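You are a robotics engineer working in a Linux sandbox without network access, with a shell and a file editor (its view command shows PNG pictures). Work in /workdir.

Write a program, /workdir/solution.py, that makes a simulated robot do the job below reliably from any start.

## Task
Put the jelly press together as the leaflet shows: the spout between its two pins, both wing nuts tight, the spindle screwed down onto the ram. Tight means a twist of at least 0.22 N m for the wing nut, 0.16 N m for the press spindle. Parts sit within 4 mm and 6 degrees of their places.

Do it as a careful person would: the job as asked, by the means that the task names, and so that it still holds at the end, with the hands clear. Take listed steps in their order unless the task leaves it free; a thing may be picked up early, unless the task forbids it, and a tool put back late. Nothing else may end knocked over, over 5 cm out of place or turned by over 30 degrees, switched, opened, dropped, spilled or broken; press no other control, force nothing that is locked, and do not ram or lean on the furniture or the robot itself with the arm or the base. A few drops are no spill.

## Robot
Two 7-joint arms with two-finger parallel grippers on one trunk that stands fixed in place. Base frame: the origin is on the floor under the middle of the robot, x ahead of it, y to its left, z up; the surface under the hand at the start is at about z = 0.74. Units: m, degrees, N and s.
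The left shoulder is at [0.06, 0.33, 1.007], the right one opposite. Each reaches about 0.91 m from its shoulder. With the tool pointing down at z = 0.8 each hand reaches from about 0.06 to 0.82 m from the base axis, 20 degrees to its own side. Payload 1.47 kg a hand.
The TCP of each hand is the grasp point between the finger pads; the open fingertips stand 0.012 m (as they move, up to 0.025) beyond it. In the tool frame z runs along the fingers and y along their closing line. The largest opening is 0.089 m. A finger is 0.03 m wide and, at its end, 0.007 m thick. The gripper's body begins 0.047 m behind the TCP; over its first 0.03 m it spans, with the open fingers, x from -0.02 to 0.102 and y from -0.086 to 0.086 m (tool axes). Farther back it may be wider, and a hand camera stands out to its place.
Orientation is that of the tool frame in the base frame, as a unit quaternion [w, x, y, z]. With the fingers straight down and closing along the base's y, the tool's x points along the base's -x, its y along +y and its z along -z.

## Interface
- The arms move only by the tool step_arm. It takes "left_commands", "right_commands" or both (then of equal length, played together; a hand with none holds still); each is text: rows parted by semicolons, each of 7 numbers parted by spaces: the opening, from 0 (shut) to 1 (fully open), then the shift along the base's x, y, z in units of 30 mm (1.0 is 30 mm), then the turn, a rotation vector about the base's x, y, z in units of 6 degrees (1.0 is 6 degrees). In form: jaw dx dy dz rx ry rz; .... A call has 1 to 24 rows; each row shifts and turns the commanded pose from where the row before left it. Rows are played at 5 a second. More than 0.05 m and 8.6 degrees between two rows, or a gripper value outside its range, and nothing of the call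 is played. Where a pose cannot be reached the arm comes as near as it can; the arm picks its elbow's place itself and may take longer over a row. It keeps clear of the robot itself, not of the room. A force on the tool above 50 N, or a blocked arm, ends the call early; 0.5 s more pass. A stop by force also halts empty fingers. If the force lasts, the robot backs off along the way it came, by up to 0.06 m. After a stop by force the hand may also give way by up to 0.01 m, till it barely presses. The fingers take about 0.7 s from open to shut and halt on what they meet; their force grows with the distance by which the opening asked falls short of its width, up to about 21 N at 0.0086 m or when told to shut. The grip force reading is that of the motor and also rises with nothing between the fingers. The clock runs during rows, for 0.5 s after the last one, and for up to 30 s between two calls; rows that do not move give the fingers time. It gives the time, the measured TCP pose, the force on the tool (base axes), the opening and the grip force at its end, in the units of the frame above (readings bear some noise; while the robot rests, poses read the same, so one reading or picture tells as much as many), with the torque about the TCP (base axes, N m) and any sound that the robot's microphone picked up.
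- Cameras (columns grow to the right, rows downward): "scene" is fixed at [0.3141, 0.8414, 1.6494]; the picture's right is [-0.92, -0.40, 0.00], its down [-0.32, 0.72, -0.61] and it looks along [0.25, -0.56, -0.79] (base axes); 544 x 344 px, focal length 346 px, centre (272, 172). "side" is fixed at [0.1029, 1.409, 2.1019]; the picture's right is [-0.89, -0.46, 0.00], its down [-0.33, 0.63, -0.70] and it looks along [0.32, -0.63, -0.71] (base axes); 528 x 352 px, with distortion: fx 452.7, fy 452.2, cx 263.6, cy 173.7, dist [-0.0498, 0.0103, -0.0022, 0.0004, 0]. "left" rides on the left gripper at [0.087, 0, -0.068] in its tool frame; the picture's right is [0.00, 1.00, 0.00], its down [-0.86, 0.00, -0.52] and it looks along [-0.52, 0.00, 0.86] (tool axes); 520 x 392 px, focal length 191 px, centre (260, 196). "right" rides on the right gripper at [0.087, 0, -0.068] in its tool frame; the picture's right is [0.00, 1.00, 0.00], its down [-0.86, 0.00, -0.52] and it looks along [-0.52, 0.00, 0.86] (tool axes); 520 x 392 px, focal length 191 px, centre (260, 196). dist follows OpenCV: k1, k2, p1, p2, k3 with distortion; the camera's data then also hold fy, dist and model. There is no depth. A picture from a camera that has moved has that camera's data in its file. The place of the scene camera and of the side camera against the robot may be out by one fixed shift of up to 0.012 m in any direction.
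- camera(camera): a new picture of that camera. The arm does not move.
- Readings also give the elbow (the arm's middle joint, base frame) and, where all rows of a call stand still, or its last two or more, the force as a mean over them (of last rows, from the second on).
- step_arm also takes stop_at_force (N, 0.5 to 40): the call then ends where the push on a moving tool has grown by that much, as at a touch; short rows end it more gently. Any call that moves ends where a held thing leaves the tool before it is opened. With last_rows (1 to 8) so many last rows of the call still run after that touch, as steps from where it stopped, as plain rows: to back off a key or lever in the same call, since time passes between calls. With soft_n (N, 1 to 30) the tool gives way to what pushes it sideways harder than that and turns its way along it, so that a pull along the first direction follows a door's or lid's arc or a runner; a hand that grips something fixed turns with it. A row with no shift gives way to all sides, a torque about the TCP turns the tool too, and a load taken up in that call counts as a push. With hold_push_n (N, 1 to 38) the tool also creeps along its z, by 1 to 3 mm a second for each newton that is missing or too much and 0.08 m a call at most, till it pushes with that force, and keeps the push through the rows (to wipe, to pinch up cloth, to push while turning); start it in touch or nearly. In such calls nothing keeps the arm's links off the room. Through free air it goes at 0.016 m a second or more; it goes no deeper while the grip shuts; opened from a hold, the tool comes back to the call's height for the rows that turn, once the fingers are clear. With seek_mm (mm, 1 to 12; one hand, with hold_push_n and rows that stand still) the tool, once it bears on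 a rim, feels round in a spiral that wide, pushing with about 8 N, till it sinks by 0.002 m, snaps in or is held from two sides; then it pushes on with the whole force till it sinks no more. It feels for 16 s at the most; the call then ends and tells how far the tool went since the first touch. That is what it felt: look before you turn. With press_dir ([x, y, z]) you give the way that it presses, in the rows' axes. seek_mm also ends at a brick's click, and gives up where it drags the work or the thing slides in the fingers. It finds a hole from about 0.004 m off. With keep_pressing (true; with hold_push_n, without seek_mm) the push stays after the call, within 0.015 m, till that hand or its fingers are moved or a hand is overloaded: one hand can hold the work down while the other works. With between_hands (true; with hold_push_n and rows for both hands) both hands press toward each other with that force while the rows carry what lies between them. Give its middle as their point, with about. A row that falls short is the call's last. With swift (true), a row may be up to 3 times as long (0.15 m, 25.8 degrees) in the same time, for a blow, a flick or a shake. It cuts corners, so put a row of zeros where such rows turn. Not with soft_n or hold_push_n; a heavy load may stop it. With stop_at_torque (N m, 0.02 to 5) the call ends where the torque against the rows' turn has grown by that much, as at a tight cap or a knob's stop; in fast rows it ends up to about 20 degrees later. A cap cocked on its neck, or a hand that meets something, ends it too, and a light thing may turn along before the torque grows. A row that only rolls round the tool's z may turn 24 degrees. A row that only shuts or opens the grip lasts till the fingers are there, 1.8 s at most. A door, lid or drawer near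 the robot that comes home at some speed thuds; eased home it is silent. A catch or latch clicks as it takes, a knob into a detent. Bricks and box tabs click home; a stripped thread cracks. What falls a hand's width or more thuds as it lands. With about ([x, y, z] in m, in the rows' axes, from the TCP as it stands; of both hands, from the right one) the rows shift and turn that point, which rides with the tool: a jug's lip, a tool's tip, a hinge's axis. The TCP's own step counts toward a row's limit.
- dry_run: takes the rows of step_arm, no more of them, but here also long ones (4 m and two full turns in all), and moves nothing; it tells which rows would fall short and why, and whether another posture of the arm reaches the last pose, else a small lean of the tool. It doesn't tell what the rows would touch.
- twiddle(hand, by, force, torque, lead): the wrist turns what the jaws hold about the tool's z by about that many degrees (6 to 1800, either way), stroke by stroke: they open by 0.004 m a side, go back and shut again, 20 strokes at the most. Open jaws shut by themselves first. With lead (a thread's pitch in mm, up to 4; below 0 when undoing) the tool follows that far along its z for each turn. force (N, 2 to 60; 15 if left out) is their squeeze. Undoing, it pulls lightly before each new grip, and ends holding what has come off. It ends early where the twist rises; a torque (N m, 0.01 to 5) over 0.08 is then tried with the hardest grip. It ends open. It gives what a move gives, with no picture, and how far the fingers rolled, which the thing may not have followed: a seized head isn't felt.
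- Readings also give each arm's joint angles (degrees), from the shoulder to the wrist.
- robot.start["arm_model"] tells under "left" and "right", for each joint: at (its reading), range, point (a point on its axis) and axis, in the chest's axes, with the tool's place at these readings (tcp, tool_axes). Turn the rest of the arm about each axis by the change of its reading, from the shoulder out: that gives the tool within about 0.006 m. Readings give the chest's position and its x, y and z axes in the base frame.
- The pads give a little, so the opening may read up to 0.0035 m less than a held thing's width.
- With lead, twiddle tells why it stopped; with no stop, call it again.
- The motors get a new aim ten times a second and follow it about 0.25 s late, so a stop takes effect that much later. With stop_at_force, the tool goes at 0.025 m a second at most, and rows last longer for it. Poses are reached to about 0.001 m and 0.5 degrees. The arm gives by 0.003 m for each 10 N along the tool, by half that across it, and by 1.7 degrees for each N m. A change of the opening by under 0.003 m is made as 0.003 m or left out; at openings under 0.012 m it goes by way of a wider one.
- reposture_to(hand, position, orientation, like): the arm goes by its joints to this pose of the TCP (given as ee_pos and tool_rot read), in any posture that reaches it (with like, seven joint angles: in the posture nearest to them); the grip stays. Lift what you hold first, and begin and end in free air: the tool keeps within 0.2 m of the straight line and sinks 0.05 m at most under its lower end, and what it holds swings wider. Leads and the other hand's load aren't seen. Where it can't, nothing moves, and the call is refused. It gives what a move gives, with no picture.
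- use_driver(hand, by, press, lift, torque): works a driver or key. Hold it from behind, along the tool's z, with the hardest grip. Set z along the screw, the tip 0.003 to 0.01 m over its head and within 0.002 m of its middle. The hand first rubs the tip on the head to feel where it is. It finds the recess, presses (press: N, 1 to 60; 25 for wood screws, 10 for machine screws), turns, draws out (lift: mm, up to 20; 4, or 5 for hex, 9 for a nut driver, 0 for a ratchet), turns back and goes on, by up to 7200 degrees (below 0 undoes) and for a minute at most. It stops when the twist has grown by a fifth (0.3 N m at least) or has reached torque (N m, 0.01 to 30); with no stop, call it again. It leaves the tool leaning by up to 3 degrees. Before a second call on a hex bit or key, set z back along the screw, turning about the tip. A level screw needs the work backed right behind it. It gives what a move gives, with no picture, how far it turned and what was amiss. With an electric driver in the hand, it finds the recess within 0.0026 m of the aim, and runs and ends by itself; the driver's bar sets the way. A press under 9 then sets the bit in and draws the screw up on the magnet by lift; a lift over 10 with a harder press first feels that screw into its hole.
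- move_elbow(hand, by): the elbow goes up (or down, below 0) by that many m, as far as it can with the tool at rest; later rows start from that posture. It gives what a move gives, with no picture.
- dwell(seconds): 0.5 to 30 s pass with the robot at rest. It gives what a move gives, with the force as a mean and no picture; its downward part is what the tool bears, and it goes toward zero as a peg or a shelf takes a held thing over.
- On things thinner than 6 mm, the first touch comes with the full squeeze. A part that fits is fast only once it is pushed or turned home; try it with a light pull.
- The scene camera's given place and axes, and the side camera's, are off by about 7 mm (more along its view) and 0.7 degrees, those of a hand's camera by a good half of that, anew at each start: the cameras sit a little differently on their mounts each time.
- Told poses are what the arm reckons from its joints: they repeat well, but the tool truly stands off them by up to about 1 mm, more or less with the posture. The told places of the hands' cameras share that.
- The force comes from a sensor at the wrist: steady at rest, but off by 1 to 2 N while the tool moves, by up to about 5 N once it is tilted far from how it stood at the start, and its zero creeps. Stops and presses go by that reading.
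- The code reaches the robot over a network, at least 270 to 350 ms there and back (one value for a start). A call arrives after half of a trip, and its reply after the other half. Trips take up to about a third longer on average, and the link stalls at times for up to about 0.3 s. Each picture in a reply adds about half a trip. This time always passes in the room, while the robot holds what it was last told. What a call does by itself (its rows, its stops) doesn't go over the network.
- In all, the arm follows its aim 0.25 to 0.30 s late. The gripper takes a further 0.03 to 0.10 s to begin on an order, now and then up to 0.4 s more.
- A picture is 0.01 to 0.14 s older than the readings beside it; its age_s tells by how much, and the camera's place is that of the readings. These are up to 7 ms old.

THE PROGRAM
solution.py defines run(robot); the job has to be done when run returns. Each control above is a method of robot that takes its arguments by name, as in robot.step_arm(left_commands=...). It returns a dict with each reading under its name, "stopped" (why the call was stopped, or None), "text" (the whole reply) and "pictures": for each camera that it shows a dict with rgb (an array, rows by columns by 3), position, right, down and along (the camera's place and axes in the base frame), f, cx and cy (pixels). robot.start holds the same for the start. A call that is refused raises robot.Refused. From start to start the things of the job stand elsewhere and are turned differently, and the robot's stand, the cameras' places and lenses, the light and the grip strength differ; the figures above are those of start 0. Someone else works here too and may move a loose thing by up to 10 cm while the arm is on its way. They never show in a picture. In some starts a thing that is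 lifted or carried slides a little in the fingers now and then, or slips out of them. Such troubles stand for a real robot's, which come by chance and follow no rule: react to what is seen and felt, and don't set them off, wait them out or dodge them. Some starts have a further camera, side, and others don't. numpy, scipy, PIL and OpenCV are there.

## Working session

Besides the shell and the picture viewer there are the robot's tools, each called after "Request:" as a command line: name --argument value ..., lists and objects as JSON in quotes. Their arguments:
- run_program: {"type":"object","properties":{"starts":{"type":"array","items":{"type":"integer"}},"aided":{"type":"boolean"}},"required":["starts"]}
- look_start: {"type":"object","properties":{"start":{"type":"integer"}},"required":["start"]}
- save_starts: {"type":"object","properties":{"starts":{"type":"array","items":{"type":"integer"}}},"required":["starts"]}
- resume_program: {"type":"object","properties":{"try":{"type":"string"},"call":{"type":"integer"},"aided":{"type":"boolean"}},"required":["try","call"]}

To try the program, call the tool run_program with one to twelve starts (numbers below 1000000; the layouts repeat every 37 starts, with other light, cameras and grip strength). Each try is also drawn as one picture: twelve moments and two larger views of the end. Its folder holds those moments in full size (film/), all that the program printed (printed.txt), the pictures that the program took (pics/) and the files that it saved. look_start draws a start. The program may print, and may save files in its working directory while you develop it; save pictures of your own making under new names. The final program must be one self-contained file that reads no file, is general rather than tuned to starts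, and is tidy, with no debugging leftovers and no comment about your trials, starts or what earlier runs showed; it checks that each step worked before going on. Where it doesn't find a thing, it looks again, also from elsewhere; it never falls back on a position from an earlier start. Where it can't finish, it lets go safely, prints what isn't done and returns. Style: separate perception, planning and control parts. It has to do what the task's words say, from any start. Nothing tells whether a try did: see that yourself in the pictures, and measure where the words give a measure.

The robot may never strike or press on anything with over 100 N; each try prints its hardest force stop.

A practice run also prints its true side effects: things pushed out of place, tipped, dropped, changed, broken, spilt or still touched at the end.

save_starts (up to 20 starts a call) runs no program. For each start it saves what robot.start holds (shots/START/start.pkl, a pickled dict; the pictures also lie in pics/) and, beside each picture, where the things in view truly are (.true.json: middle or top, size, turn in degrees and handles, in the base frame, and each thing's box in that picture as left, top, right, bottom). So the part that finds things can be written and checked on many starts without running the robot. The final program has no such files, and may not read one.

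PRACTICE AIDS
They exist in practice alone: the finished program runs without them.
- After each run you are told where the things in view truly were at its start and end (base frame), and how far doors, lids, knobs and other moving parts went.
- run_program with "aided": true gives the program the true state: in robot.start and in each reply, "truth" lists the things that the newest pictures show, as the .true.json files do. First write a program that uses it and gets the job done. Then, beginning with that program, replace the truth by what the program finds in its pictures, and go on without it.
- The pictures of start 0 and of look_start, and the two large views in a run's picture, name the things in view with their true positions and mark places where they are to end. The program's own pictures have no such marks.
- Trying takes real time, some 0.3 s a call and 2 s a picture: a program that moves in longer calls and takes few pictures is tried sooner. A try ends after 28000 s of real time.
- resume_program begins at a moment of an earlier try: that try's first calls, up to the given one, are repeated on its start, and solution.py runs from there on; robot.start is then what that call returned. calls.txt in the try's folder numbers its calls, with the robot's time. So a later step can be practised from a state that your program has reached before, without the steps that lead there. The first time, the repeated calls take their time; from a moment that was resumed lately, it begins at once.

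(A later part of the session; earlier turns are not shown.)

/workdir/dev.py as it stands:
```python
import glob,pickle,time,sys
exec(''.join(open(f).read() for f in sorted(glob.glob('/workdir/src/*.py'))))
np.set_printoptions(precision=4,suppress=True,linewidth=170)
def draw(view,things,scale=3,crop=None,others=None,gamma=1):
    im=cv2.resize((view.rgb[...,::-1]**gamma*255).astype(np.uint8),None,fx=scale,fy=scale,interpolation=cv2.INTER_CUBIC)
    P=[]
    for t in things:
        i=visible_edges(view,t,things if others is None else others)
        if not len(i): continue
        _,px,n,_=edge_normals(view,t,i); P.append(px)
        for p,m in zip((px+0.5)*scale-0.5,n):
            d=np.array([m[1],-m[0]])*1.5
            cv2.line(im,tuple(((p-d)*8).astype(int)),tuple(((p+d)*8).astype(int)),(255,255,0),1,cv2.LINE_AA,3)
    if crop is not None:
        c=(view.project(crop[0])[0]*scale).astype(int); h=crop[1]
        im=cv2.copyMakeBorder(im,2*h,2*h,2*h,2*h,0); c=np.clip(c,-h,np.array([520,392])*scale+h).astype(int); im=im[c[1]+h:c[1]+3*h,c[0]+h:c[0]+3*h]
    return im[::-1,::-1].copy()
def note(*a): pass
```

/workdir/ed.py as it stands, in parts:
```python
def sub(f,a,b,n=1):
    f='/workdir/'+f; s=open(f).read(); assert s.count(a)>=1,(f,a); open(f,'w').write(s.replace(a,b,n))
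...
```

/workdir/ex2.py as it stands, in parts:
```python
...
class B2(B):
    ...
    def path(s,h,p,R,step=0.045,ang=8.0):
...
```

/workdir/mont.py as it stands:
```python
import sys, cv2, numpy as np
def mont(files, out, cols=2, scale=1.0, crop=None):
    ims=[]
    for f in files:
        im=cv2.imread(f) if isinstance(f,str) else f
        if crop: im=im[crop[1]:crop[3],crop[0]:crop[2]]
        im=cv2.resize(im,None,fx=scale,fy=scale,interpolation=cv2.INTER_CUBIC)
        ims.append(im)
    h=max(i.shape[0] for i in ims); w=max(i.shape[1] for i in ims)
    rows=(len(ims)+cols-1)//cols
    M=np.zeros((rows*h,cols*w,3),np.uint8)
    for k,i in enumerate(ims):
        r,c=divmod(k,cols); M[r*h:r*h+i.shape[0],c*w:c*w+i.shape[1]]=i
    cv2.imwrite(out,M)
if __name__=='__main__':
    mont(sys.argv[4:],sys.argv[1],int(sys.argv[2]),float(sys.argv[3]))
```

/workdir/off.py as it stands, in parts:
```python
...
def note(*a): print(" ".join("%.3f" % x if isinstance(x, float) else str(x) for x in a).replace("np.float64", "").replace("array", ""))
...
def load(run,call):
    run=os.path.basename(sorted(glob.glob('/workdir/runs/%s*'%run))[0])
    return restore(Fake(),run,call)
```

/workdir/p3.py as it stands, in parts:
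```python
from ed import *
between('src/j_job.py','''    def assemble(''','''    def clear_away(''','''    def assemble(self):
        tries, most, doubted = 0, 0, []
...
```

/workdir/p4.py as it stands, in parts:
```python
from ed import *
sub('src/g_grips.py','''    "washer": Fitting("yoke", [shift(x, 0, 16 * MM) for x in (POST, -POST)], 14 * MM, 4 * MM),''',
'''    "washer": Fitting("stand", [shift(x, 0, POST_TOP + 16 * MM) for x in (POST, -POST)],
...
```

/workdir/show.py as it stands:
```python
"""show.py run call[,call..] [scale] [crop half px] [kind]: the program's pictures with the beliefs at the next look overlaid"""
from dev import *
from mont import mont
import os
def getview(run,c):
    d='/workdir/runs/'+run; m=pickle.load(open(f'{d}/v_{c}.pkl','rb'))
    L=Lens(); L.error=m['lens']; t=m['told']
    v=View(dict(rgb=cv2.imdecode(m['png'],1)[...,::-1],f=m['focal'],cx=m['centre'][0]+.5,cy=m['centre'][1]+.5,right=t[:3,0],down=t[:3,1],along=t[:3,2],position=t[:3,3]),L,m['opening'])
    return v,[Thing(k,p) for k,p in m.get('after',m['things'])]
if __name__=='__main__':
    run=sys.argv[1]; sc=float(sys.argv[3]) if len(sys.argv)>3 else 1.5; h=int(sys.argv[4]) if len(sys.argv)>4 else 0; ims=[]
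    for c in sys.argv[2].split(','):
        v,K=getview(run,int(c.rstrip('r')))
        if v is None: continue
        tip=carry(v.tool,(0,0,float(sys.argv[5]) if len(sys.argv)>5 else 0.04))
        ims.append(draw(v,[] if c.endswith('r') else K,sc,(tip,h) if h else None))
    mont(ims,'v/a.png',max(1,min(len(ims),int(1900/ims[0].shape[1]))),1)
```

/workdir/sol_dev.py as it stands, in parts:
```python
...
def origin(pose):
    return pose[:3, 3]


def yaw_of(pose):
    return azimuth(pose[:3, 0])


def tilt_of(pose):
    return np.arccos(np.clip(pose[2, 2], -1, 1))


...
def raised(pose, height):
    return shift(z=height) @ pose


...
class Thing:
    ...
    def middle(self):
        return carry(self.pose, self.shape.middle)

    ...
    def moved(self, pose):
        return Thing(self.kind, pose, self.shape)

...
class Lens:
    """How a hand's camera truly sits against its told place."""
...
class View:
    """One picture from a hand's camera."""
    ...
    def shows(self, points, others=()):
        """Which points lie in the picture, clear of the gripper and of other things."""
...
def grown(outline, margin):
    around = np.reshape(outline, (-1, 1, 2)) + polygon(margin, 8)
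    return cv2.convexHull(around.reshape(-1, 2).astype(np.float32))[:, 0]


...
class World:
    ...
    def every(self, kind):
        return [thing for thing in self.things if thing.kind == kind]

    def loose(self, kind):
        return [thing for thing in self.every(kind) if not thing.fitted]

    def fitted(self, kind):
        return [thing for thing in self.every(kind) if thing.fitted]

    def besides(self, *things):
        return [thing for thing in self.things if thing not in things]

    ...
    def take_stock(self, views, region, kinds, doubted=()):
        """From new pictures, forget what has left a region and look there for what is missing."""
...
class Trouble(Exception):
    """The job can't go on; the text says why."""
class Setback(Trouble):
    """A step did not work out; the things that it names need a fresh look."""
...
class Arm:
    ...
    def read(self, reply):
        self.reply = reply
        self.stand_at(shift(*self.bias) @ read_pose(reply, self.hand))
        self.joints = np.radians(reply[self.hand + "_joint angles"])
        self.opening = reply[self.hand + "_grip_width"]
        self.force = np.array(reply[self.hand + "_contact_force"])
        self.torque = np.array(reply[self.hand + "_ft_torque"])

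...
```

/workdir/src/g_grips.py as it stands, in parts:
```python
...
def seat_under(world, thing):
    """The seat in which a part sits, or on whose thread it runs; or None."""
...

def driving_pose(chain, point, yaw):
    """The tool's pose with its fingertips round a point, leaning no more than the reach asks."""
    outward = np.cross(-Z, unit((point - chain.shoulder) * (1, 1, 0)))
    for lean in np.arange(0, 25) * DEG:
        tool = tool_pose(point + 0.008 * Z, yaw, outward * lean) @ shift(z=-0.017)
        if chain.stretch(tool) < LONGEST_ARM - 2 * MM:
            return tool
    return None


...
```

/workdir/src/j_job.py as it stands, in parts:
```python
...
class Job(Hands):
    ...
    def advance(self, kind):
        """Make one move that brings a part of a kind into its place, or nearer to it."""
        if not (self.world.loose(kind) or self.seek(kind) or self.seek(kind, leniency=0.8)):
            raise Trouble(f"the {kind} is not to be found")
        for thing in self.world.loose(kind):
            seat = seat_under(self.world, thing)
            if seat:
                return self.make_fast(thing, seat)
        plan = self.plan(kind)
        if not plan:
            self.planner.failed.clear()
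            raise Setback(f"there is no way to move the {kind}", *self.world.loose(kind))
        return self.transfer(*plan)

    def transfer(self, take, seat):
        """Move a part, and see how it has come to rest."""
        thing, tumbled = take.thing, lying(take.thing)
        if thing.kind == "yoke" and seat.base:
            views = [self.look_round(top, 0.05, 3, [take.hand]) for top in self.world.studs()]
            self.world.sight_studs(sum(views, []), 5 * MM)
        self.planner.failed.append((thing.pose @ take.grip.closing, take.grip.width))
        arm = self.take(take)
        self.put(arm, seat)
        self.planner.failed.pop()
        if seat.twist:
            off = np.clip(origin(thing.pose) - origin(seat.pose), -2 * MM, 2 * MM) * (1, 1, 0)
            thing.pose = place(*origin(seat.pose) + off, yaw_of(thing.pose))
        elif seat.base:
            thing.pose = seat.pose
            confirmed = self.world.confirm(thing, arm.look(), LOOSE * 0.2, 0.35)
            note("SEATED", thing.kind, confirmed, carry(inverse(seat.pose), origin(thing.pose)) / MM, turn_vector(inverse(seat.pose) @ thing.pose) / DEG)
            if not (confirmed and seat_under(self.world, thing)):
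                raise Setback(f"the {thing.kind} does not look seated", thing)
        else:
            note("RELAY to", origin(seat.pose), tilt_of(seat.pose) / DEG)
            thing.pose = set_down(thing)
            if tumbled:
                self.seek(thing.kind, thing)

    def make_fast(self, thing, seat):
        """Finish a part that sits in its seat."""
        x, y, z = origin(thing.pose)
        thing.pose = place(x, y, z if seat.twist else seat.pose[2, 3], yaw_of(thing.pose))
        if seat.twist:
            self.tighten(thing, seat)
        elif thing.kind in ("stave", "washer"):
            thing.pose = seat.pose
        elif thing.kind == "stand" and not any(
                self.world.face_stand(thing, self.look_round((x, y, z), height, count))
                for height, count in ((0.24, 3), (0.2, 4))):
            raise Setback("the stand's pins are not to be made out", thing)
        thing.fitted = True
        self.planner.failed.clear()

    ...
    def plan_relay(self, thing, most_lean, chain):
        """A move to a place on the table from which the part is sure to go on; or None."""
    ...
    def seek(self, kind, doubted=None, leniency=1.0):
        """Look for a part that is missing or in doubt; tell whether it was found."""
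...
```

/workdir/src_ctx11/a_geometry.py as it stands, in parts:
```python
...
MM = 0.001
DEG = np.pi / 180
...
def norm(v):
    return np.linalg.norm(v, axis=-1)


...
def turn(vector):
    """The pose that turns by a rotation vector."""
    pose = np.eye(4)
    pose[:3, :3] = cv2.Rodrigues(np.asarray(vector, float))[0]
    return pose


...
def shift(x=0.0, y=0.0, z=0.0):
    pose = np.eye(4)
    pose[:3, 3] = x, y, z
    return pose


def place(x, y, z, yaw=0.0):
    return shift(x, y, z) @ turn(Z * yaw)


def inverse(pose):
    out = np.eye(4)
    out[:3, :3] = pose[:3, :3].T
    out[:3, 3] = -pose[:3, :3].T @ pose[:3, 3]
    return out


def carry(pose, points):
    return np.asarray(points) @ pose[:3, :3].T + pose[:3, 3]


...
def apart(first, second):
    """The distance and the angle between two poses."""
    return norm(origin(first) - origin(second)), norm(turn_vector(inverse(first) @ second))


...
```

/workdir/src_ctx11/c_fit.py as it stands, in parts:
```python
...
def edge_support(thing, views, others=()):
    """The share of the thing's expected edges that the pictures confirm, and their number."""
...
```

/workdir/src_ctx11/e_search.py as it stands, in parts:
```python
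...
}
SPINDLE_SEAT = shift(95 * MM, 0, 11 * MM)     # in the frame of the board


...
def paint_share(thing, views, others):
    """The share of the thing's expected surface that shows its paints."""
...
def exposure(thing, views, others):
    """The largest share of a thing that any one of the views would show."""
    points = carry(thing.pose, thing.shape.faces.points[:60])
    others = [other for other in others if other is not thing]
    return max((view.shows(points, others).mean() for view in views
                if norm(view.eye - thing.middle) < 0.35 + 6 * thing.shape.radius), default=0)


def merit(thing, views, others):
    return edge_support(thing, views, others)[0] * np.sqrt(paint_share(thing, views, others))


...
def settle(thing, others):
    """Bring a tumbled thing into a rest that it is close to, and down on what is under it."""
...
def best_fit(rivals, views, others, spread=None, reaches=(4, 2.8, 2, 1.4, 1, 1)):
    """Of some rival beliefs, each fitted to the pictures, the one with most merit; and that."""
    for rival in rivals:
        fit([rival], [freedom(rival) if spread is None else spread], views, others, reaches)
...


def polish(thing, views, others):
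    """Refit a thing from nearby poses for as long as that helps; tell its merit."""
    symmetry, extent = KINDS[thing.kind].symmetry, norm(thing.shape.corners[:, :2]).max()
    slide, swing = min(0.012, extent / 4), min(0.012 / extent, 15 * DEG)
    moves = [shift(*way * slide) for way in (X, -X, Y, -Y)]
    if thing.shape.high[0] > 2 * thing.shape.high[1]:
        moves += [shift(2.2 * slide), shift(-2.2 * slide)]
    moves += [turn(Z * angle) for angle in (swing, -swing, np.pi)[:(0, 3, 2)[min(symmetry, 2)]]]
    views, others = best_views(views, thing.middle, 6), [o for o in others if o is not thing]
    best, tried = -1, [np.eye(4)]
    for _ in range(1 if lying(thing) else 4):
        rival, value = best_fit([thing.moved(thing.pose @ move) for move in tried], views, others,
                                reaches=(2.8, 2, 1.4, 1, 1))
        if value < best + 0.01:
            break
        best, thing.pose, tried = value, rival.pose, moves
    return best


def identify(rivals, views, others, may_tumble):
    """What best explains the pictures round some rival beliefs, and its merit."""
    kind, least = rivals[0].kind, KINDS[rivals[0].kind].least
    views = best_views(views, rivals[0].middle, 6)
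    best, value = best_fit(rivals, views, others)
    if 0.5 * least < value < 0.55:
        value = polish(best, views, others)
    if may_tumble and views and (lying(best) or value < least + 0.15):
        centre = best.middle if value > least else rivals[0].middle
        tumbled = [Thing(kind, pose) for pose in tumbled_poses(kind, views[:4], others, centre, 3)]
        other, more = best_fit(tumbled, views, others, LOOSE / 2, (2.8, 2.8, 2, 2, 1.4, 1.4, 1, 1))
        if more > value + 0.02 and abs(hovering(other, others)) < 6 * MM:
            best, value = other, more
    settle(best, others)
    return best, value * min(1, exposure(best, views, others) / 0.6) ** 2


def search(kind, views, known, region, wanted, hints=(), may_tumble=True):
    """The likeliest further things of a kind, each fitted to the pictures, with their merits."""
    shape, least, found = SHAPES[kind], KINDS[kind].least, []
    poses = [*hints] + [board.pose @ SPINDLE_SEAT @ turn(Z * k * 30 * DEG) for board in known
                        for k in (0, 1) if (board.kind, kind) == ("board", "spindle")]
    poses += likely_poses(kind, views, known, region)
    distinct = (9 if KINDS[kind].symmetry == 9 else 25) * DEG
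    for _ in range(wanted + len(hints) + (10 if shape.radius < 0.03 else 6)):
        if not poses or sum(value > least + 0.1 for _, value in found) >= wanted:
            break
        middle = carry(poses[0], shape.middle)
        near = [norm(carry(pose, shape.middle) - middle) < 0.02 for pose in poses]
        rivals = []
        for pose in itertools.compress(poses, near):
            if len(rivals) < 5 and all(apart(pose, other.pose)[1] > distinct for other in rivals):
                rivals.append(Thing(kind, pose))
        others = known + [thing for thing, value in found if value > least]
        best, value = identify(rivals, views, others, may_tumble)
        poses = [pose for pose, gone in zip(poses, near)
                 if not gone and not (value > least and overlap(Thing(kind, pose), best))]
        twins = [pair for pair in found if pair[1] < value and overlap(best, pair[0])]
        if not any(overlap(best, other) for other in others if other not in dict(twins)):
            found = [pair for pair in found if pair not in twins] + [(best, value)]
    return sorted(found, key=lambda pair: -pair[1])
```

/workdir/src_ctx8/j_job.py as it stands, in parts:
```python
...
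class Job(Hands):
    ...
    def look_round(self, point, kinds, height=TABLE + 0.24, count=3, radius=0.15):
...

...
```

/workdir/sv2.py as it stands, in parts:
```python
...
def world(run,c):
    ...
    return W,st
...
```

```bash
cd /workdir && ls runs/042_start358/v_4[4-6]*.pkl | sed 's/.*v_//' | tr '\n' ' '; python show.py 042_start358 449r,451r,453r,458r 2 2>&1 | tail -2; grep -n "found hoop" runs/042_start358/log.txt | cut -c1-200
```

```text
440.pkl 443.pkl 449.pkl 451.pkl 453.pkl 458.pkl 460.pkl 466.pkl 46:[50 19s] found hoop [((0.38), ([ 0.606, -0.07 ,  0.748]), 0)]
619:[458 87s] found hoop [((0.22), ([0.586, 0.188, 0.852]), 14)]
658:[504 100s] found hoop [((0.23), ([0.583, 0.187, 0.859]), 16), ((0.1), ([ 0.971, -0.285,  0.748]), 0)]
691:[547 115s] found hoop [((0.11), ([ 0.959, -0.315,  0.748]), 0), ((0.1), ([ 0.982, -0.294,  0.748]), 0)]
727:[592 128s] found hoop [((0.11), ([ 0.954, -0.294,  0.748]), 0), ((0.1), ([ 0.974, -0.283,  0.748]), 0)]
```

View /workdir/v/a.png

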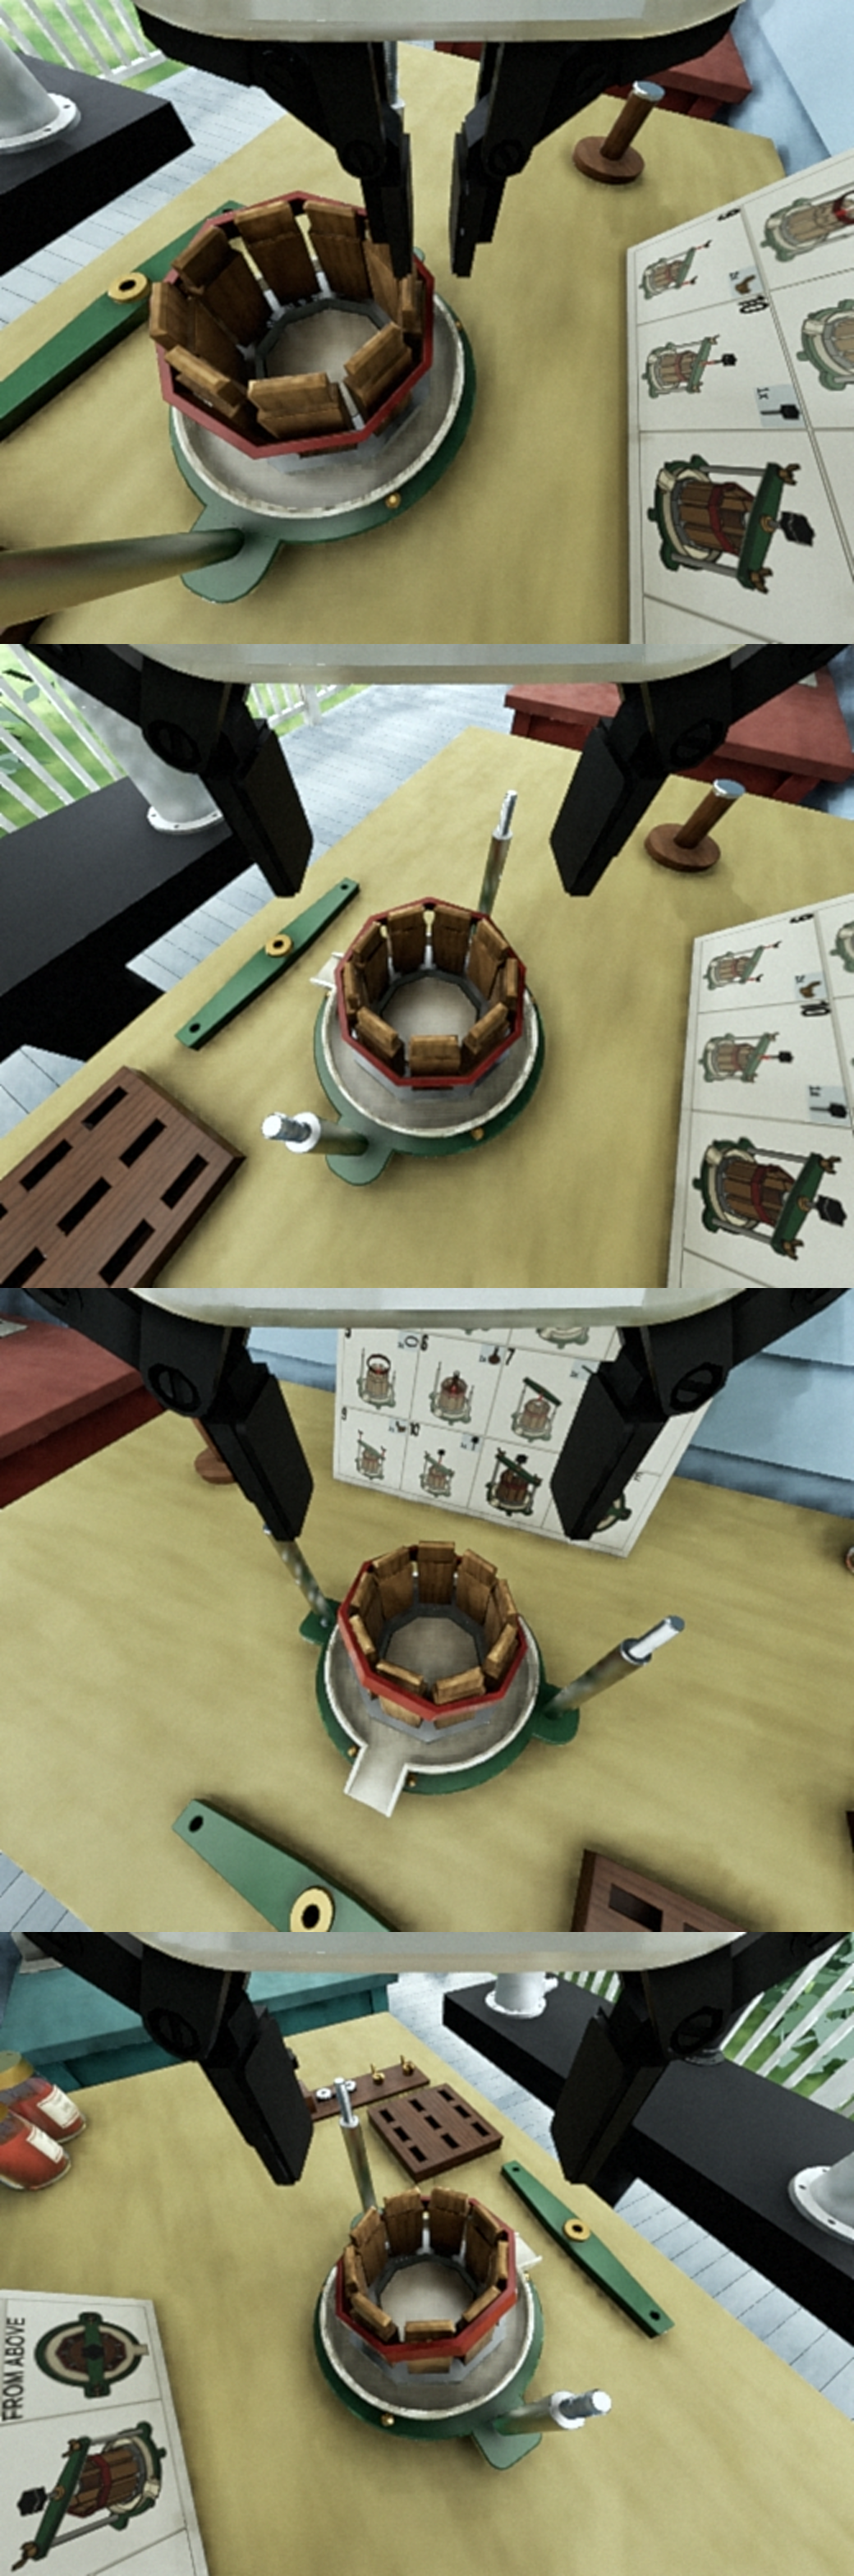

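```bash
cd /workdir && cp -r src src_ctx12 && cat > p1.py <<'E'
from ed import *
sub('src/e_search.py','''SPINDLE_SEAT = shift(95 * MM, 0, 11 * MM)     # in the frame of the board
''','''# Where a part may be besides on a flat top, in the frame of another thing.
PERCHES = {("spindle", "board"): [place(95 * MM, 0, 11 * MM, angle) for angle in (0, 30 * DEG)],
           ("hoop", "ring"): [shift(z=height * MM) for height in (63.5, 72.5, 81.5)]}
''')
sub('src/e_search.py','''    poses = [*hints] + [board.pose @ SPINDLE_SEAT @ turn(Z * k * 30 * DEG) for board in known
                        for k in (0, 1) if (board.kind, kind) == ("board", "spindle")]
''','''    poses = [*hints] + [base.pose @ perch for base in known
                        for perch in PERCHES.get((kind, base.kind), ())]
''')
sub('src/e_search.py','''            if len(rivals) < 5 and all(apart(pose, other.pose)[1] > distinct for other in rivals):
''','''            if len(rivals) < 5 and all(apart(pose, other.pose)[1] > distinct
                                       or abs(pose - other.pose)[2, 3] > 5 * MM for other in rivals):
''')
sub('src/e_search.py','''def polish(thing, views, others):''','''def face_spout(pan, views, others):
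    """Turn the pan the way round that its spout shows."""
    turns = [pan.moved(pan.pose @ turn(Z * angle * DEG)) for angle in range(20, 345, 5)]
    other, value = best_fit(sorted(turns, key=lambda rival: merit(rival, views, others))[-3:],
                            views, others, reaches=(2.8, 2, 1.4, 1, 1))
    same, usual = best_fit([pan.moved(pan.pose)], views, others, reaches=(2.8, 2, 1.4, 1, 1))
    note("SPOUT", usual, value, apart(other.pose, pan.pose)[1] / DEG)
    if value > usual + 0.02:
        pan.pose = other.pose


def polish(thing, views, others):''')
sub('src/e_search.py','''    best, value = best_fit(rivals, views, others)
    if 0.5 * least < value < 0.55:''','''    best, value = best_fit(rivals, views, others)
    if kind == "pan" and value > 0.5 * least:
        face_spout(best, views, others)
    if 0.5 * least < value < 0.55:''')
sub('src/g_grips.py','''def driving_pose(''','''def caught(world, hoop):
    """Whether the hoop hangs round the staves or on them, but not in its place."""
    return not seat_under(world, hoop) and any(
        norm((hoop.middle - ring.middle)[:2]) < 0.03 for ring in world.fitted("ring"))


def driving_pose(''')
sub('src/j_job.py','''        if not (self.world.loose(kind) or self.seek(kind)''','''        for hoop in self.world.loose("hoop"):
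            if caught(self.world, hoop):
                return self.free(hoop)
        if not (self.world.loose(kind) or self.seek(kind)''')
sub('src/j_job.py','''    def transfer(self, take, seat):''','''    def free(self, hoop):
        """Lay a caught hoop aside, or else a stave, so that the fingers get at the hoop."""
        (stand,) = self.world.every("stand")
        staves = sorted((stave for stave in self.world.every("stave") if seat_under(self.world, stave)),
                        key=lambda stave: abs(carry(inverse(stand.pose), stave.middle)[0]))
        for thing, most_lean, chain in itertools.product([hoop] + staves, np.radians([3, 22]),
                                                         self.chains.values()):
            fitted, thing.fitted = thing.fitted, False
            plan = self.plan_relay(thing, most_lean, chain)
            if plan:
                return self.transfer(*plan)
            thing.fitted = fitted
        raise Trouble("the hoop is caught on the staves")

    def transfer(self, take, seat):''')
E
python p1.py && grep -n SPINDLE_SEAT src/*.py; grep -n "def place" -A4 src/a_geometry.py
cat > t50.py <<'E'
exec(open('/workdir/off.py').read())
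import sv2
E
sed -n 1,30p sv2.py
```

```text
74:def place(x, y, z, yaw=0.0):
75-    return shift(x, y, z) @ turn(Z * yaw)
76-
77-
78-def inverse(pose):
"""load survey test bed runs"""
from show import *
import glob,re
def bed(layout):
    for d in sorted(glob.glob('/workdir/runs/03[2-9]_start*'))[::-1]:
        if int(d.split('start')[-1])%37==layout and len(glob.glob(d+'/ck_*'))>=2 and os.path.exists(d+'/first.pkl'): return os.path.basename(d)
def cks(run): return sorted(int(re.findall(r'ck_(\d+)',f)[0]) for f in glob.glob('/workdir/runs/%s/ck_*'%run))
def vs(run): return sorted(int(re.findall(r'v_(\d+)',f)[0]) for f in glob.glob('/workdir/runs/%s/v_*'%run))
def world(run,c):
    st=pickle.load(open('/workdir/runs/%s/ck_%d.pkl'%(run,c),'rb')); W=World(); W.outline=st['outline']
    W.things=[Thing(k,p,Shape(s,6*MM) if s else None) for k,p,f,s in st['things']]
    return W,st
def allviews(run):
    a,b=cks(run)[:2]; W,st=world(run,a); L={h:Lens() for h in HANDS}
    for h in L: L[h].error=st['arms'][h][0]
    far,near=[],[]
    first=pickle.load(open('/workdir/runs/%s/first.pkl'%run,'rb'))
    for h in HANDS: far.append(View(first[h],L[h],0.0888))
    for c in vs(run):
        v,_=getview(run,c); v.lens=L[pickle.load(open('/workdir/runs/%s/v_%d.pkl'%(run,c),'rb'))['hand']]
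        (far if c<=a else near).append(v)
    return W,far,near,L
if __name__=='__main__':
    ims=[]
    for n in map(int,sys.argv[1:]):
        run=bed(n); W,far,near,L=allviews(run); W,_=world(run,cks(run)[1])
        b=W.every('board')[0]
        for v in near[:4]: ims.append(draw(v,W.every('nut'),1.5,(carry(b.pose,(-0.08,0,0)),230)))
    mont(ims,'v/a.png',4,1)
```

```bash
cd /workdir && export OMP_NUM_THREADS=1; sed -n 1,25p show.py; grep -n "pan" runs/042_start363/log.txt | grep -v "^\[[0-9]* [0-9]*s\]    \." | head -20 | cut -c1-170; ls runs/042_start363/ck_* | sed 's/.*ck_//' | sort -n | head -8 | tr '\n' ' '
```

```text
"""show.py run call[,call..] [scale] [crop half px] [kind]: the program's pictures with the beliefs at the next look overlaid"""
from dev import *
from mont import mont
import os
def getview(run,c):
    d='/workdir/runs/'+run; m=pickle.load(open(f'{d}/v_{c}.pkl','rb'))
    L=Lens(); L.error=m['lens']; t=m['told']
    v=View(dict(rgb=cv2.imdecode(m['png'],1)[...,::-1],f=m['focal'],cx=m['centre'][0]+.5,cy=m['centre'][1]+.5,right=t[:3,0],down=t[:3,1],along=t[:3,2],position=t[:3,3]),L,m['opening'])
    return v,[Thing(k,p) for k,p in m.get('after',m['things'])]
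if __name__=='__main__':
    run=sys.argv[1]; sc=float(sys.argv[3]) if len(sys.argv)>3 else 1.5; h=int(sys.argv[4]) if len(sys.argv)>4 else 0; ims=[]
    for c in sys.argv[2].split(','):
        v,K=getview(run,int(c.rstrip('r')))
        if v is None: continue
        tip=carry(v.tool,(0,0,float(sys.argv[5]) if len(sys.argv)>5 else 0.04))
        ims.append(draw(v,[] if c.endswith('r') else K,sc,(tip,h) if h else None))
    mont(ims,'v/a.png',max(1,min(len(ims),int(1900/ims[0].shape[1]))),1)
39:[43 26s] found pan [((0.49), ([0.518, 0.67 , 0.75 ]), 0)]
56:[54 54s] CHECKPOINT ['pan']
62:[58 55s] TAKE left pan [0.517 0.672 0.75 ] tilt 0 lean 0 width 0.006 opening 0.028
64:[60 55s] confirm pan 0.700 [-0.168  0.117  0.   ] 0.700 [-0.193  0.151  0.   ] [ 0.     0.    -0.152]
67:[63 55s] confirm pan 0.050 [-0.018  0.067  0.   ] 0.050 [0.189 0.407 0.   ] [ 0.     0.    -0.477]
68:[63 55s] LOST the pan is not where it was
69:[63 55s] CHECKPOINT ['pan']
74:[70 57s] found pan [((0.54), ([0.556, 0.646, 0.75 ]), 0)]
75:[70 57s] TAKE left pan [0.556 0.646 0.75 ] tilt 0 lean 0 width 0.006 opening 0.028
77:[72 57s] confirm pan 0.500 [0.185 0.112 0.   ] 0.500 [0.317 0.189 0.   ] [ 0.     0.    -0.699]
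80:[75 58s] confirm pan 0.400 [ 0.1   -0.134  0.   ] 0.400 [ 0.111 -0.15   0.   ] [ 0.     0.    -0.029]
89:[84 58s] inhand pan 0.200 0.350 [-1.   1.5  3.5] [ 1.2 -0.5  0.8] MOVED
92:[87 59s] inhand pan 0.360 0.360 [ 0.1 -0.   0.4] [ 0.3 -0.2 -0.1] 
97:[90 60s] inhand pan 0.340 0.340 [0. 0. 0.] [ 0.  -0.1 -0. ] 
102:[93 60s] inhand pan 0.340 0.340 [-0.  0.  0.] [ 0. -0. -0.] 
111:[99 60s] confirm pan 0.180 [ 0.004 -0.001  0.   ] 0.250 [ 0.925 -0.756 -0.277] [ 1.042  0.361 -1.004]
112:[99 60s] SEATED pan True [0.633 1.092 0.001] [-0.298  1.062 -1.004]
113:[99 60s] CHECKPOINT ['pan']
130:[113 63s] confirm pan 0.270 [ 0.323 -0.242  0.002] 0.350 [ 0.911 -0.676  1.22 ] [ 0.    0.   -0.11]
135:[116 65s] confirm pan 0.250 [-0.32   0.108  0.001] 0.270 [-0.267  0.286  0.351] [0.    0.    0.602]
43.pkl 54.pkl 63.pkl 99.pkl 195.pkl 327.pkl 451.pkl 577.pkl 
```

```bash
cd /workdir && export OMP_NUM_THREADS=1; cat > p2.py <<'E'
from ed import *
sub('src/j_job.py','''        elif thing.kind == "stand" and not any(''','''        elif thing.kind == "pan":
            face_spout(thing, self.look_round((x, y, z), 0.2, 3), self.world.besides(thing))
            if not seat_under(self.world, thing):
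                raise Setback("the spout is not between its pins", thing)
        elif thing.kind == "stand" and not any(''')
E
python p2.py; cat >> off.py <<'E'
def getview(run,c):
    d=sorted(glob.glob('/workdir/runs/%s*'%run))[0]; m=pickle.load(open(f'{d}/v_{c}.pkl','rb'))
    L=Lens(); L.error=m['lens']; t=m['told']
    return View(dict(rgb=cv2.imdecode(m['png'],1)[...,::-1],f=m['focal'],cx=m['centre'][0]+.5,cy=m['centre'][1]+.5,right=t[:3,0],down=t[:3,1],along=t[:3,2],position=t[:3,3]),L,m['opening'])
def getviews(run,a,b):
    d=sorted(glob.glob('/workdir/runs/%s*'%run))[0]
    return [getview(run,c) for c in range(a,b+1) if os.path.exists(f'{d}/v_{c}.pkl')]
E
cat > t50.py <<'E'
exec(open('/workdir/off.py').read())
j=load('042_start363',63); W=j.world; pan,=W.every('pan'); vs=getviews('042_start363',64,70); print(len(vs))
t=time.process_time(); W.take_stock(vs,grown(pan.middle[:2],0.22),[],[pan]); print(time.process_time()-t,[(p.middle,yaw_of(p.pose)/DEG) for p in W.every('pan')])
j=load('042_start358',449); W=j.world; h,=W.every('hoop'); vs=getviews('042_start358',450,458); print(len(vs))
t=time.process_time(); W.take_stock(vs,grown(h.middle[:2],0.22),[],[h]); print(time.process_time()-t,[(p.middle,tilt_of(p.pose)/DEG,caught(W,p)) for p in W.every('hoop')])
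j.transfer=lambda take,seat: print("TRANSFER",take.hand,take.thing.kind,take.thing.middle,take.grip.width,origin(take.grip.pose),origin(seat.pose)) or setattr(j,'last',(take,seat))
j.relax=lambda arm: None
t=time.process_time(); j.free(W.every('hoop')[0]); print(time.process_time()-t)
take,seat=j.last; take.thing.pose=seat.pose
t=time.process_time(); j.free(W.every('hoop')[0]); print(time.process_time()-t)
E
python t50.py
```

```text
3
found pan [((0.54), ([0.556, 0.646, 0.75 ]), 0)]
1.773068208 [(array([0.556, 0.646, 0.75 ]), np.float64(134.73278185607916))]
3
   recheck yoke 0.620 0.640 [-0.146  0.765  0.   ]
found hoop [((0.21), ([0.587, 0.187, 0.85 ]), 30)]
1.8307652060000001 []Traceback (most recent call last):
  File "/workdir/t50.py", line 8, in <module>
    t=time.process_time(); j.free(W.every('hoop')[0]); print(time.process_time()-t)
                                  ~~~~~~~~~~~~~~~^^^
IndexError: list index out of range
```

```bash
cd /workdir && cat ed.py; grep -n "face_spout\|PERCHES\|def free\|def caught" src/*.py; head -5 off.py
```

```text
def sub(f,a,b,n=1):
    f='/workdir/'+f; s=open(f).read(); assert s.count(a)>=1,(f,a); open(f,'w').write(s.replace(a,b,n))
def between(f,a,b,new):
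    f='/workdir/'+f; s=open(f).read(); i=s.index(a); j=s.index(b,i+1) if b else len(s); open(f,'w').write(s[:i]+new+s[j:])
src/e_search.py:26:PERCHES = {("spindle", "board"): [place(95 * MM, 0, 11 * MM, angle) for angle in (0, 30 * DEG)],
src/e_search.py:231:def freedom(thing):
src/e_search.py:281:def face_spout(pan, views, others):
src/e_search.py:317:        face_spout(best, views, others)
src/e_search.py:334:                        for perch in PERCHES.get((kind, base.kind), ())]
src/g_grips.py:155:def caught(world, hoop):
src/g_grips.py:357:    def free_places(self, thing, rest):
src/j_job.py:76:    def free(self, hoop):
src/j_job.py:124:            face_spout(thing, self.look_round((x, y, z), 0.2, 3), self.world.besides(thing))
"""offline restore of a checkpoint"""
import os,sys
os.makedirs('/tmp/off',exist_ok=True); os.chdir('/tmp/off')
import glob
exec(''.join(open(f).read() for f in sorted(glob.glob('/workdir/src/*.py')))+open('/workdir/devtail.py').read())
```

```bash
cd /workdir && sed -n 281,325p src/e_search.py; grep -n "def identify" src/*.py devtail.py
```

```text
def face_spout(pan, views, others):
    """Turn the pan the way round that its spout shows."""
    turns = [pan.moved(pan.pose @ turn(Z * angle * DEG)) for angle in range(20, 345, 5)]
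    other, value = best_fit(sorted(turns, key=lambda rival: merit(rival, views, others))[-3:],
                            views, others, reaches=(2.8, 2, 1.4, 1, 1))
    same, usual = best_fit([pan.moved(pan.pose)], views, others, reaches=(2.8, 2, 1.4, 1, 1))
    note("SPOUT", usual, value, apart(other.pose, pan.pose)[1] / DEG)
    if value > usual + 0.02:
        pan.pose = other.pose


def polish(thing, views, others):
    """Refit a thing from nearby poses for as long as that helps; tell its merit."""
    symmetry, extent = KINDS[thing.kind].symmetry, norm(thing.shape.corners[:, :2]).max()
    slide, swing = min(0.012, extent / 4), min(0.012 / extent, 15 * DEG)
    moves = [shift(*way * slide) for way in (X, -X, Y, -Y)]
    if thing.shape.high[0] > 2 * thing.shape.high[1]:
        moves += [shift(2.2 * slide), shift(-2.2 * slide)]
    moves += [turn(Z * angle) for angle in (swing, -swing, np.pi)[:(0, 3, 2)[min(symmetry, 2)]]]
    views, others = best_views(views, thing.middle, 6), [o for o in others if o is not thing]
    best, tried = -1, [np.eye(4)]
    for _ in range(1 if lying(thing) else 4):
        rival, value = best_fit([thing.moved(thing.pose @ move) for move in tried], views, others,
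                                reaches=(2.8, 2, 1.4, 1, 1))
        if value < best + 0.01:
            break
        best, thing.pose, tried = value, rival.pose, moves
    return best


def identify(rivals, views, others, may_tumble):
    """What best explains the pictures round some rival beliefs, and its merit."""
    kind, least = rivals[0].kind, KINDS[rivals[0].kind].least
    views = best_views(views, rivals[0].middle, 6)
    best, value = best_fit(rivals, views, others)
    if kind == "pan" and value > 0.5 * least:
        face_spout(best, views, others)
    if 0.5 * least < value < 0.55:
        value = polish(best, views, others)
    if may_tumble and views and (lying(best) or value < least + 0.15):
        centre = best.middle if value > least else rivals[0].middle
        tumbled = [Thing(kind, pose) for pose in tumbled_poses(kind, views[:4], others, centre, 3)]
        other, more = best_fit(tumbled, views, others, LOOSE / 2, (2.8, 2.8, 2, 2, 1.4, 1.4, 1, 1))
        if more > value + 0.02 and abs(hovering(other, others)) < 6 * MM:
            best, value = other, more
src/e_search.py:311:def identify(rivals, views, others, may_tumble):
```

```bash
cd /workdir && export OMP_NUM_THREADS=1; cat > p2.py <<'E'
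from ed import *
sub('src/e_search.py','''    if kind == "pan" and value > 0.5 * least:
        face_spout(best, views, others)
''','')
sub('src/e_search.py','''    settle(best, others)
    return best,''','''    settle(best, others)
    if kind == "pan" and value > 0.5 * least:
        face_spout(best, views, others)
    return best,''')
E
python p2.py; cat > t51.py <<'E'
exec(open('/workdir/off.py').read())
j=load('042_start363',63); W=j.world; pan,=W.every('pan'); vs=getviews('042_start363',64,70); print(len(vs))
t=time.process_time(); W.take_stock(vs,grown(pan.middle[:2],0.22),[],[pan]); print(time.process_time()-t,[(p.middle,yaw_of(p.pose)/DEG) for p in W.every('pan')])
j=load('042_start358',449); W=j.world; h,=W.every('hoop'); vs=getviews('042_start358',450,458); print(len(vs))
o=W.besides(h)
for dz in (0,9,14,18,22,27):
    t=h.moved(raised(h.pose,-dz*MM)); a=(edge_support(t,vs,o)[0],paint_share(t,vs,o),exposure(t,vs,o))
    b,v=best_fit([t],vs,o); note(dz,*a,v,(b.middle-h.middle)/MM,edge_support(b,vs,o)[0],paint_share(b,vs,o))
E
python t51.py; sed -n '/^def edge_support/,/^def /p' src/c_fit.py; sed -n '/def shows/,/def covered/p' src/c_fit.py
```

```text
3
SPOUT 0.537 0.671 140.713
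found pan [((0.54), ([0.568, 0.621, 0.75 ]), 0)]
3.084720323 [(array([0.568, 0.621, 0.75 ]), np.float64(-84.5543258163582))]
3
0 0.243 0.116 0.867 0.099 [ 0.015 -0.064 -1.405] 0.262 0.142
9 0.315 0.176 0.567 0.151 [ 0.156  0.873 -9.844] 0.361 0.174
14 0.340 0.253 0.483 0.184 [ -0.308   1.112 -14.551] 0.403 0.208
18 0.378 0.208 0.333 0.175 [ -0.319   0.537 -18.049] 0.399 0.192
22 0.362 0.199 0.317 0.158 [ -0.419   0.248 -21.709] 0.378 0.174
27 0.314 0.189 0.317 0.145 [ -0.173   0.201 -26.271] 0.339 0.182
def edge_support(thing, views, others=()):
    """The share of the thing's expected edges that the pictures confirm, and their number."""
    marks = [np.zeros(0)]
    for view in views:
        index = visible_edges(view, thing, others)
        if len(index):
            _, pixels, normal, _ = edge_normals(view, thing, index)
            offset, contrast = find_edges(view, pixels, normal, 1.0)
            marks.append(contrast ** 2 / (contrast ** 2 + 0.03) * np.exp(-(offset / 1.0) ** 2))
    marks = np.concatenate(marks)
    return marks.sum() / (len(marks) + 5), len(marks)


def find_disc(view, guess, radius, reach):
    def shows(self, points, others=()):
        """Which points lie in the picture, clear of the gripper and of other things."""
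        pixels, depth = self.project(points)
        limit = np.array(self.rgb.shape[1::-1]) - 5
        seen = (depth > 0.03) & np.all((pixels > 4) & (pixels < limit), -1)
        seen &= self.sample(self.hand, pixels, cv2.INTER_NEAREST) == 0
        for other in others:
            seen[seen] = other.entry(self.eye, points[seen]) == 1
        return seen


def visible_edges(view, thing, others):
    """Indices of the thing's edge points that should show in the view."""
    index = thing.shape.outline(carry(inverse(thing.pose), view.eye))
    points = carry(thing.pose, thing.shape.edges.points[index])
    return index[view.shows(points, [o for o in others if o is not thing])]


def edge_normals(view, thing, index):
    """Edge points in the room, their pixel places, picture normals and the normals' slopes."""
    points = carry(thing.pose, thing.shape.edges.points[index])
    slopes = view.slopes(points)
    tangent = np.einsum("nij,nj->ni", slopes, thing.shape.edges.along[index] @ thing.pose[:3, :3].T)
    normal = unit(tangent[:, ::-1] * (1, -1))
    return points, view.project(points)[0], normal, np.einsum("ni,nij->nj", normal, slopes)


def find_edges(view, pixels, normal, reach):
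    """Offset and contrast of the likeliest picture edge across each expected one."""
    steps = np.arange(-np.ceil(2 * reach) - 2, np.ceil(2 * reach) + 2.1, 0.5)
    line = pixels[:, None] + steps[:, None] * normal[:, None]
    side = (normal[:, ::-1] * (1, -1))[:, None]
    colours = sum(view.sample(view.rgb, line + k * side, cv2.INTER_CUBIC) for k in (-1, 0, 1)) / 3
    light = 0.15 + (colours[:, 3:] + colours[:, :-3]).mean(-1) / 2
    contrast = norm(colours[:, 3:] - colours[:, :-3])
    steps = steps[:-3] + 0.75
    before, here, after = contrast[:, :-2], contrast[:, 1:-1], contrast[:, 2:]
    relative = here / light[:, 1:-1]
    merit = np.where((here >= before) & (here > after),
                     relative / (relative + 0.4) * np.exp(-0.5 * (steps[1:-1] / reach) ** 2), 0)
    best = np.arange(len(pixels)), merit.argmax(1)
    bend = np.minimum((before - 2 * here + after)[best], -1e-6)
    offset = steps[1:-1][best[1]] + np.clip(0.25 * (before - after)[best] / bend, -0.25, 0.25)
    return offset, np.where(merit[best] > 0, relative[best], 0)


def aim_lens(views):
    """Shift the lens of some pictures with open jaws till the fingers show where they are."""
    view, fingers = views[0], Thing("fingers", views[0].tool, open_fingertips())
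    light = np.percentile([each.rgb.mean(-1) for each in views], 75, 0)
    light = np.clip(3 * light / np.median(light) - 1, 0, 1).astype(np.float32)
    edges = fingers.shape.edges
    first, second = (np.sum(normals * (origin(CAMERA_ON_TOOL) - edges.points), 1) > 0
                     for normals in (edges.first, edges.second))
    rim = np.flatnonzero((first != second) & (edges.points[:, 2] > -0.02))
    for step, count, blur in ((3, 6, 4), (1, 3, 1.5), (0.3, 3, 1), (0.1, 3, 1)):
        shifts = box(*[step * np.arange(-count, count + 1)] * 3)
        points, _, normal, _ = edge_normals(view, fingers, rim)
        pixels = view.project(points - shifts[:, None] @ view.pose[:3, :3].T)[0]
        outer, inner = (view.sample(cv2.GaussianBlur(light, (0, 0), blur), pixels + side * normal)
                        for side in (blur, -blur))
        view.lens.error = view.lens.error @ shift(*shifts[np.abs(outer - inner).sum(1).argmax()])
    view.lens.hands.clear()


def twist_rows(slopes, points, centre):
    return np.hstack([slopes, np.cross(points - centre, slopes)])


def twisted(pose, step, centre):
    return shift(*step[:3]) @ turned_about(centre, step[3:]) @ pose


def fit(things, spreads, views, others=(), reaches=(4, 2.8, 2, 1.4, 1, 1), lenses=()):
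    """Move things, and any given lenses, until their edges lie on those in the pictures.

    Each round looks for edges within one of the reaches, in pixels.
    """
    spread = block_diag(*spreads, *[MOUNT_SPREAD] * len(lenses))
    total, shown = np.zeros(len(spread)), {}
    for count, reach in enumerate(reaches):
        matrix, vector = np.zeros((len(spread),) * 2), np.zeros(len(spread))
        for (i, thing), view in itertools.product(enumerate(things), views):
            if count % 3 == 0:
                shown[i, view] = visible_edges(view, thing, {*things, *others})
            if len(shown[i, view]) < 4:
                continue
            points, pixels, normal, slopes = edge_normals(view, thing, shown[i, view])
            offset, contrast = find_edges(view, pixels, normal, reach)
            weight = (contrast ** 2 / (contrast ** 2 + 0.05)
                      / (1 + (offset / (0.6 * reach)) ** 2) ** 2 / reach ** 2)
            rows = np.zeros((len(points), len(spread)))
            rows[:, 6 * i:6 * i + 6] = twist_rows(slopes, points, thing.middle)
            if view.lens in lenses:
                k = 6 * (len(things) + lenses.index(view.lens))
                rows[:, k:k + 6] = -twist_rows(slopes @ view.pose[:3, :3],
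                                               carry(inverse(view.pose), points), 0)
            matrix += rows.T @ (rows * weight[:, None])
            vector += rows.T @ (offset * weight)
        step = np.linalg.solve(spread.T @ matrix @ spread + np.eye(len(spread)),
                               spread.T @ vector - total)
        total += step
        moves = (spread @ step).reshape(-1, 6)
        for thing, move in zip(things, moves):
            thing.pose = twisted(thing.pose, move, thing.middle)
        for lens, move in zip(lenses, moves[len(things):]):
            lens.error = lens.error @ twisted(np.eye(4), move, np.zeros(3))


def hinge(thing, point, vector):
    """The shift and turn of a thing's middle as it turns a little about a point."""
    return np.r_[np.cross(vector, thing.middle - point), vector]


def play_in_hand(thing, tool):
    """How a held thing may be off: it slides down; a wide one also sags and skews on the pads."""
    pads, axes = carry(tool, 0.018 * Z), tool[:3, :3].T
    sag = np.cross(thing.middle - pads, -Z) * 1.5 * DEG / 0.06
    if thing.kind == "spindle":
        sag = axes[1] * 1.5 * DEG
    skew = DEG * (1.0 if thing.shape.radius > 0.06 else 0.05)
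    return np.array([np.r_[Z * MM, 0, 0, 0], hinge(thing, pads, sag),
                     np.r_[axes[0] * (0.1 * MM + 0.05 * skew), 0, 0, 0],
                     np.r_[axes[1] * (0.05 * MM + 0.02 * skew), 0, 0, 0],
                     hinge(thing, pads, axes[1] * skew), hinge(thing, pads, axes[2] * skew)]).T


def edge_support(thing, views, others=()):
    """The share of the thing's expected edges that the pictures confirm, and their number."""
    marks = [np.zeros(0)]
    for view in views:
        index = visible_edges(view, thing, others)
        if len(index):
            _, pixels, normal, _ = edge_normals(view, thing, index)
            offset, contrast = find_edges(view, pixels, normal, 1.0)
            marks.append(contrast ** 2 / (contrast ** 2 + 0.03) * np.exp(-(offset / 1.0) ** 2))
    marks = np.concatenate(marks)
    return marks.sum() / (len(marks) + 5), len(marks)


def find_disc(view, guess, radius, reach):
    """The middle of the plainest and clearest level disc within some reach of a guess."""
    offsets = reach / 20 * box(range(-20, 21), range(-20, 21), (0,)) / MM
    spots = guess + offsets[norm(offsets) < reach]
    middle, inner, outer = (
        view.sample(view.rgb, view.project(spots[:, None] + circle(share * radius))[0],
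                    cv2.INTER_CUBIC) for share in (0, 0.73, 1.33))
    face = (middle + inner).mean(1, keepdims=True) / 2
    rim, blots = (norm(inner - other) / (0.15 + face.mean(-1)) for other in (outer, face))
    scores = np.mean(rim / (rim + 0.25) - blots / (blots + 0.25), 1)
    return spots[np.argmax(scores - 0.07 * (norm(spots - guess) / reach) ** 2)]
```

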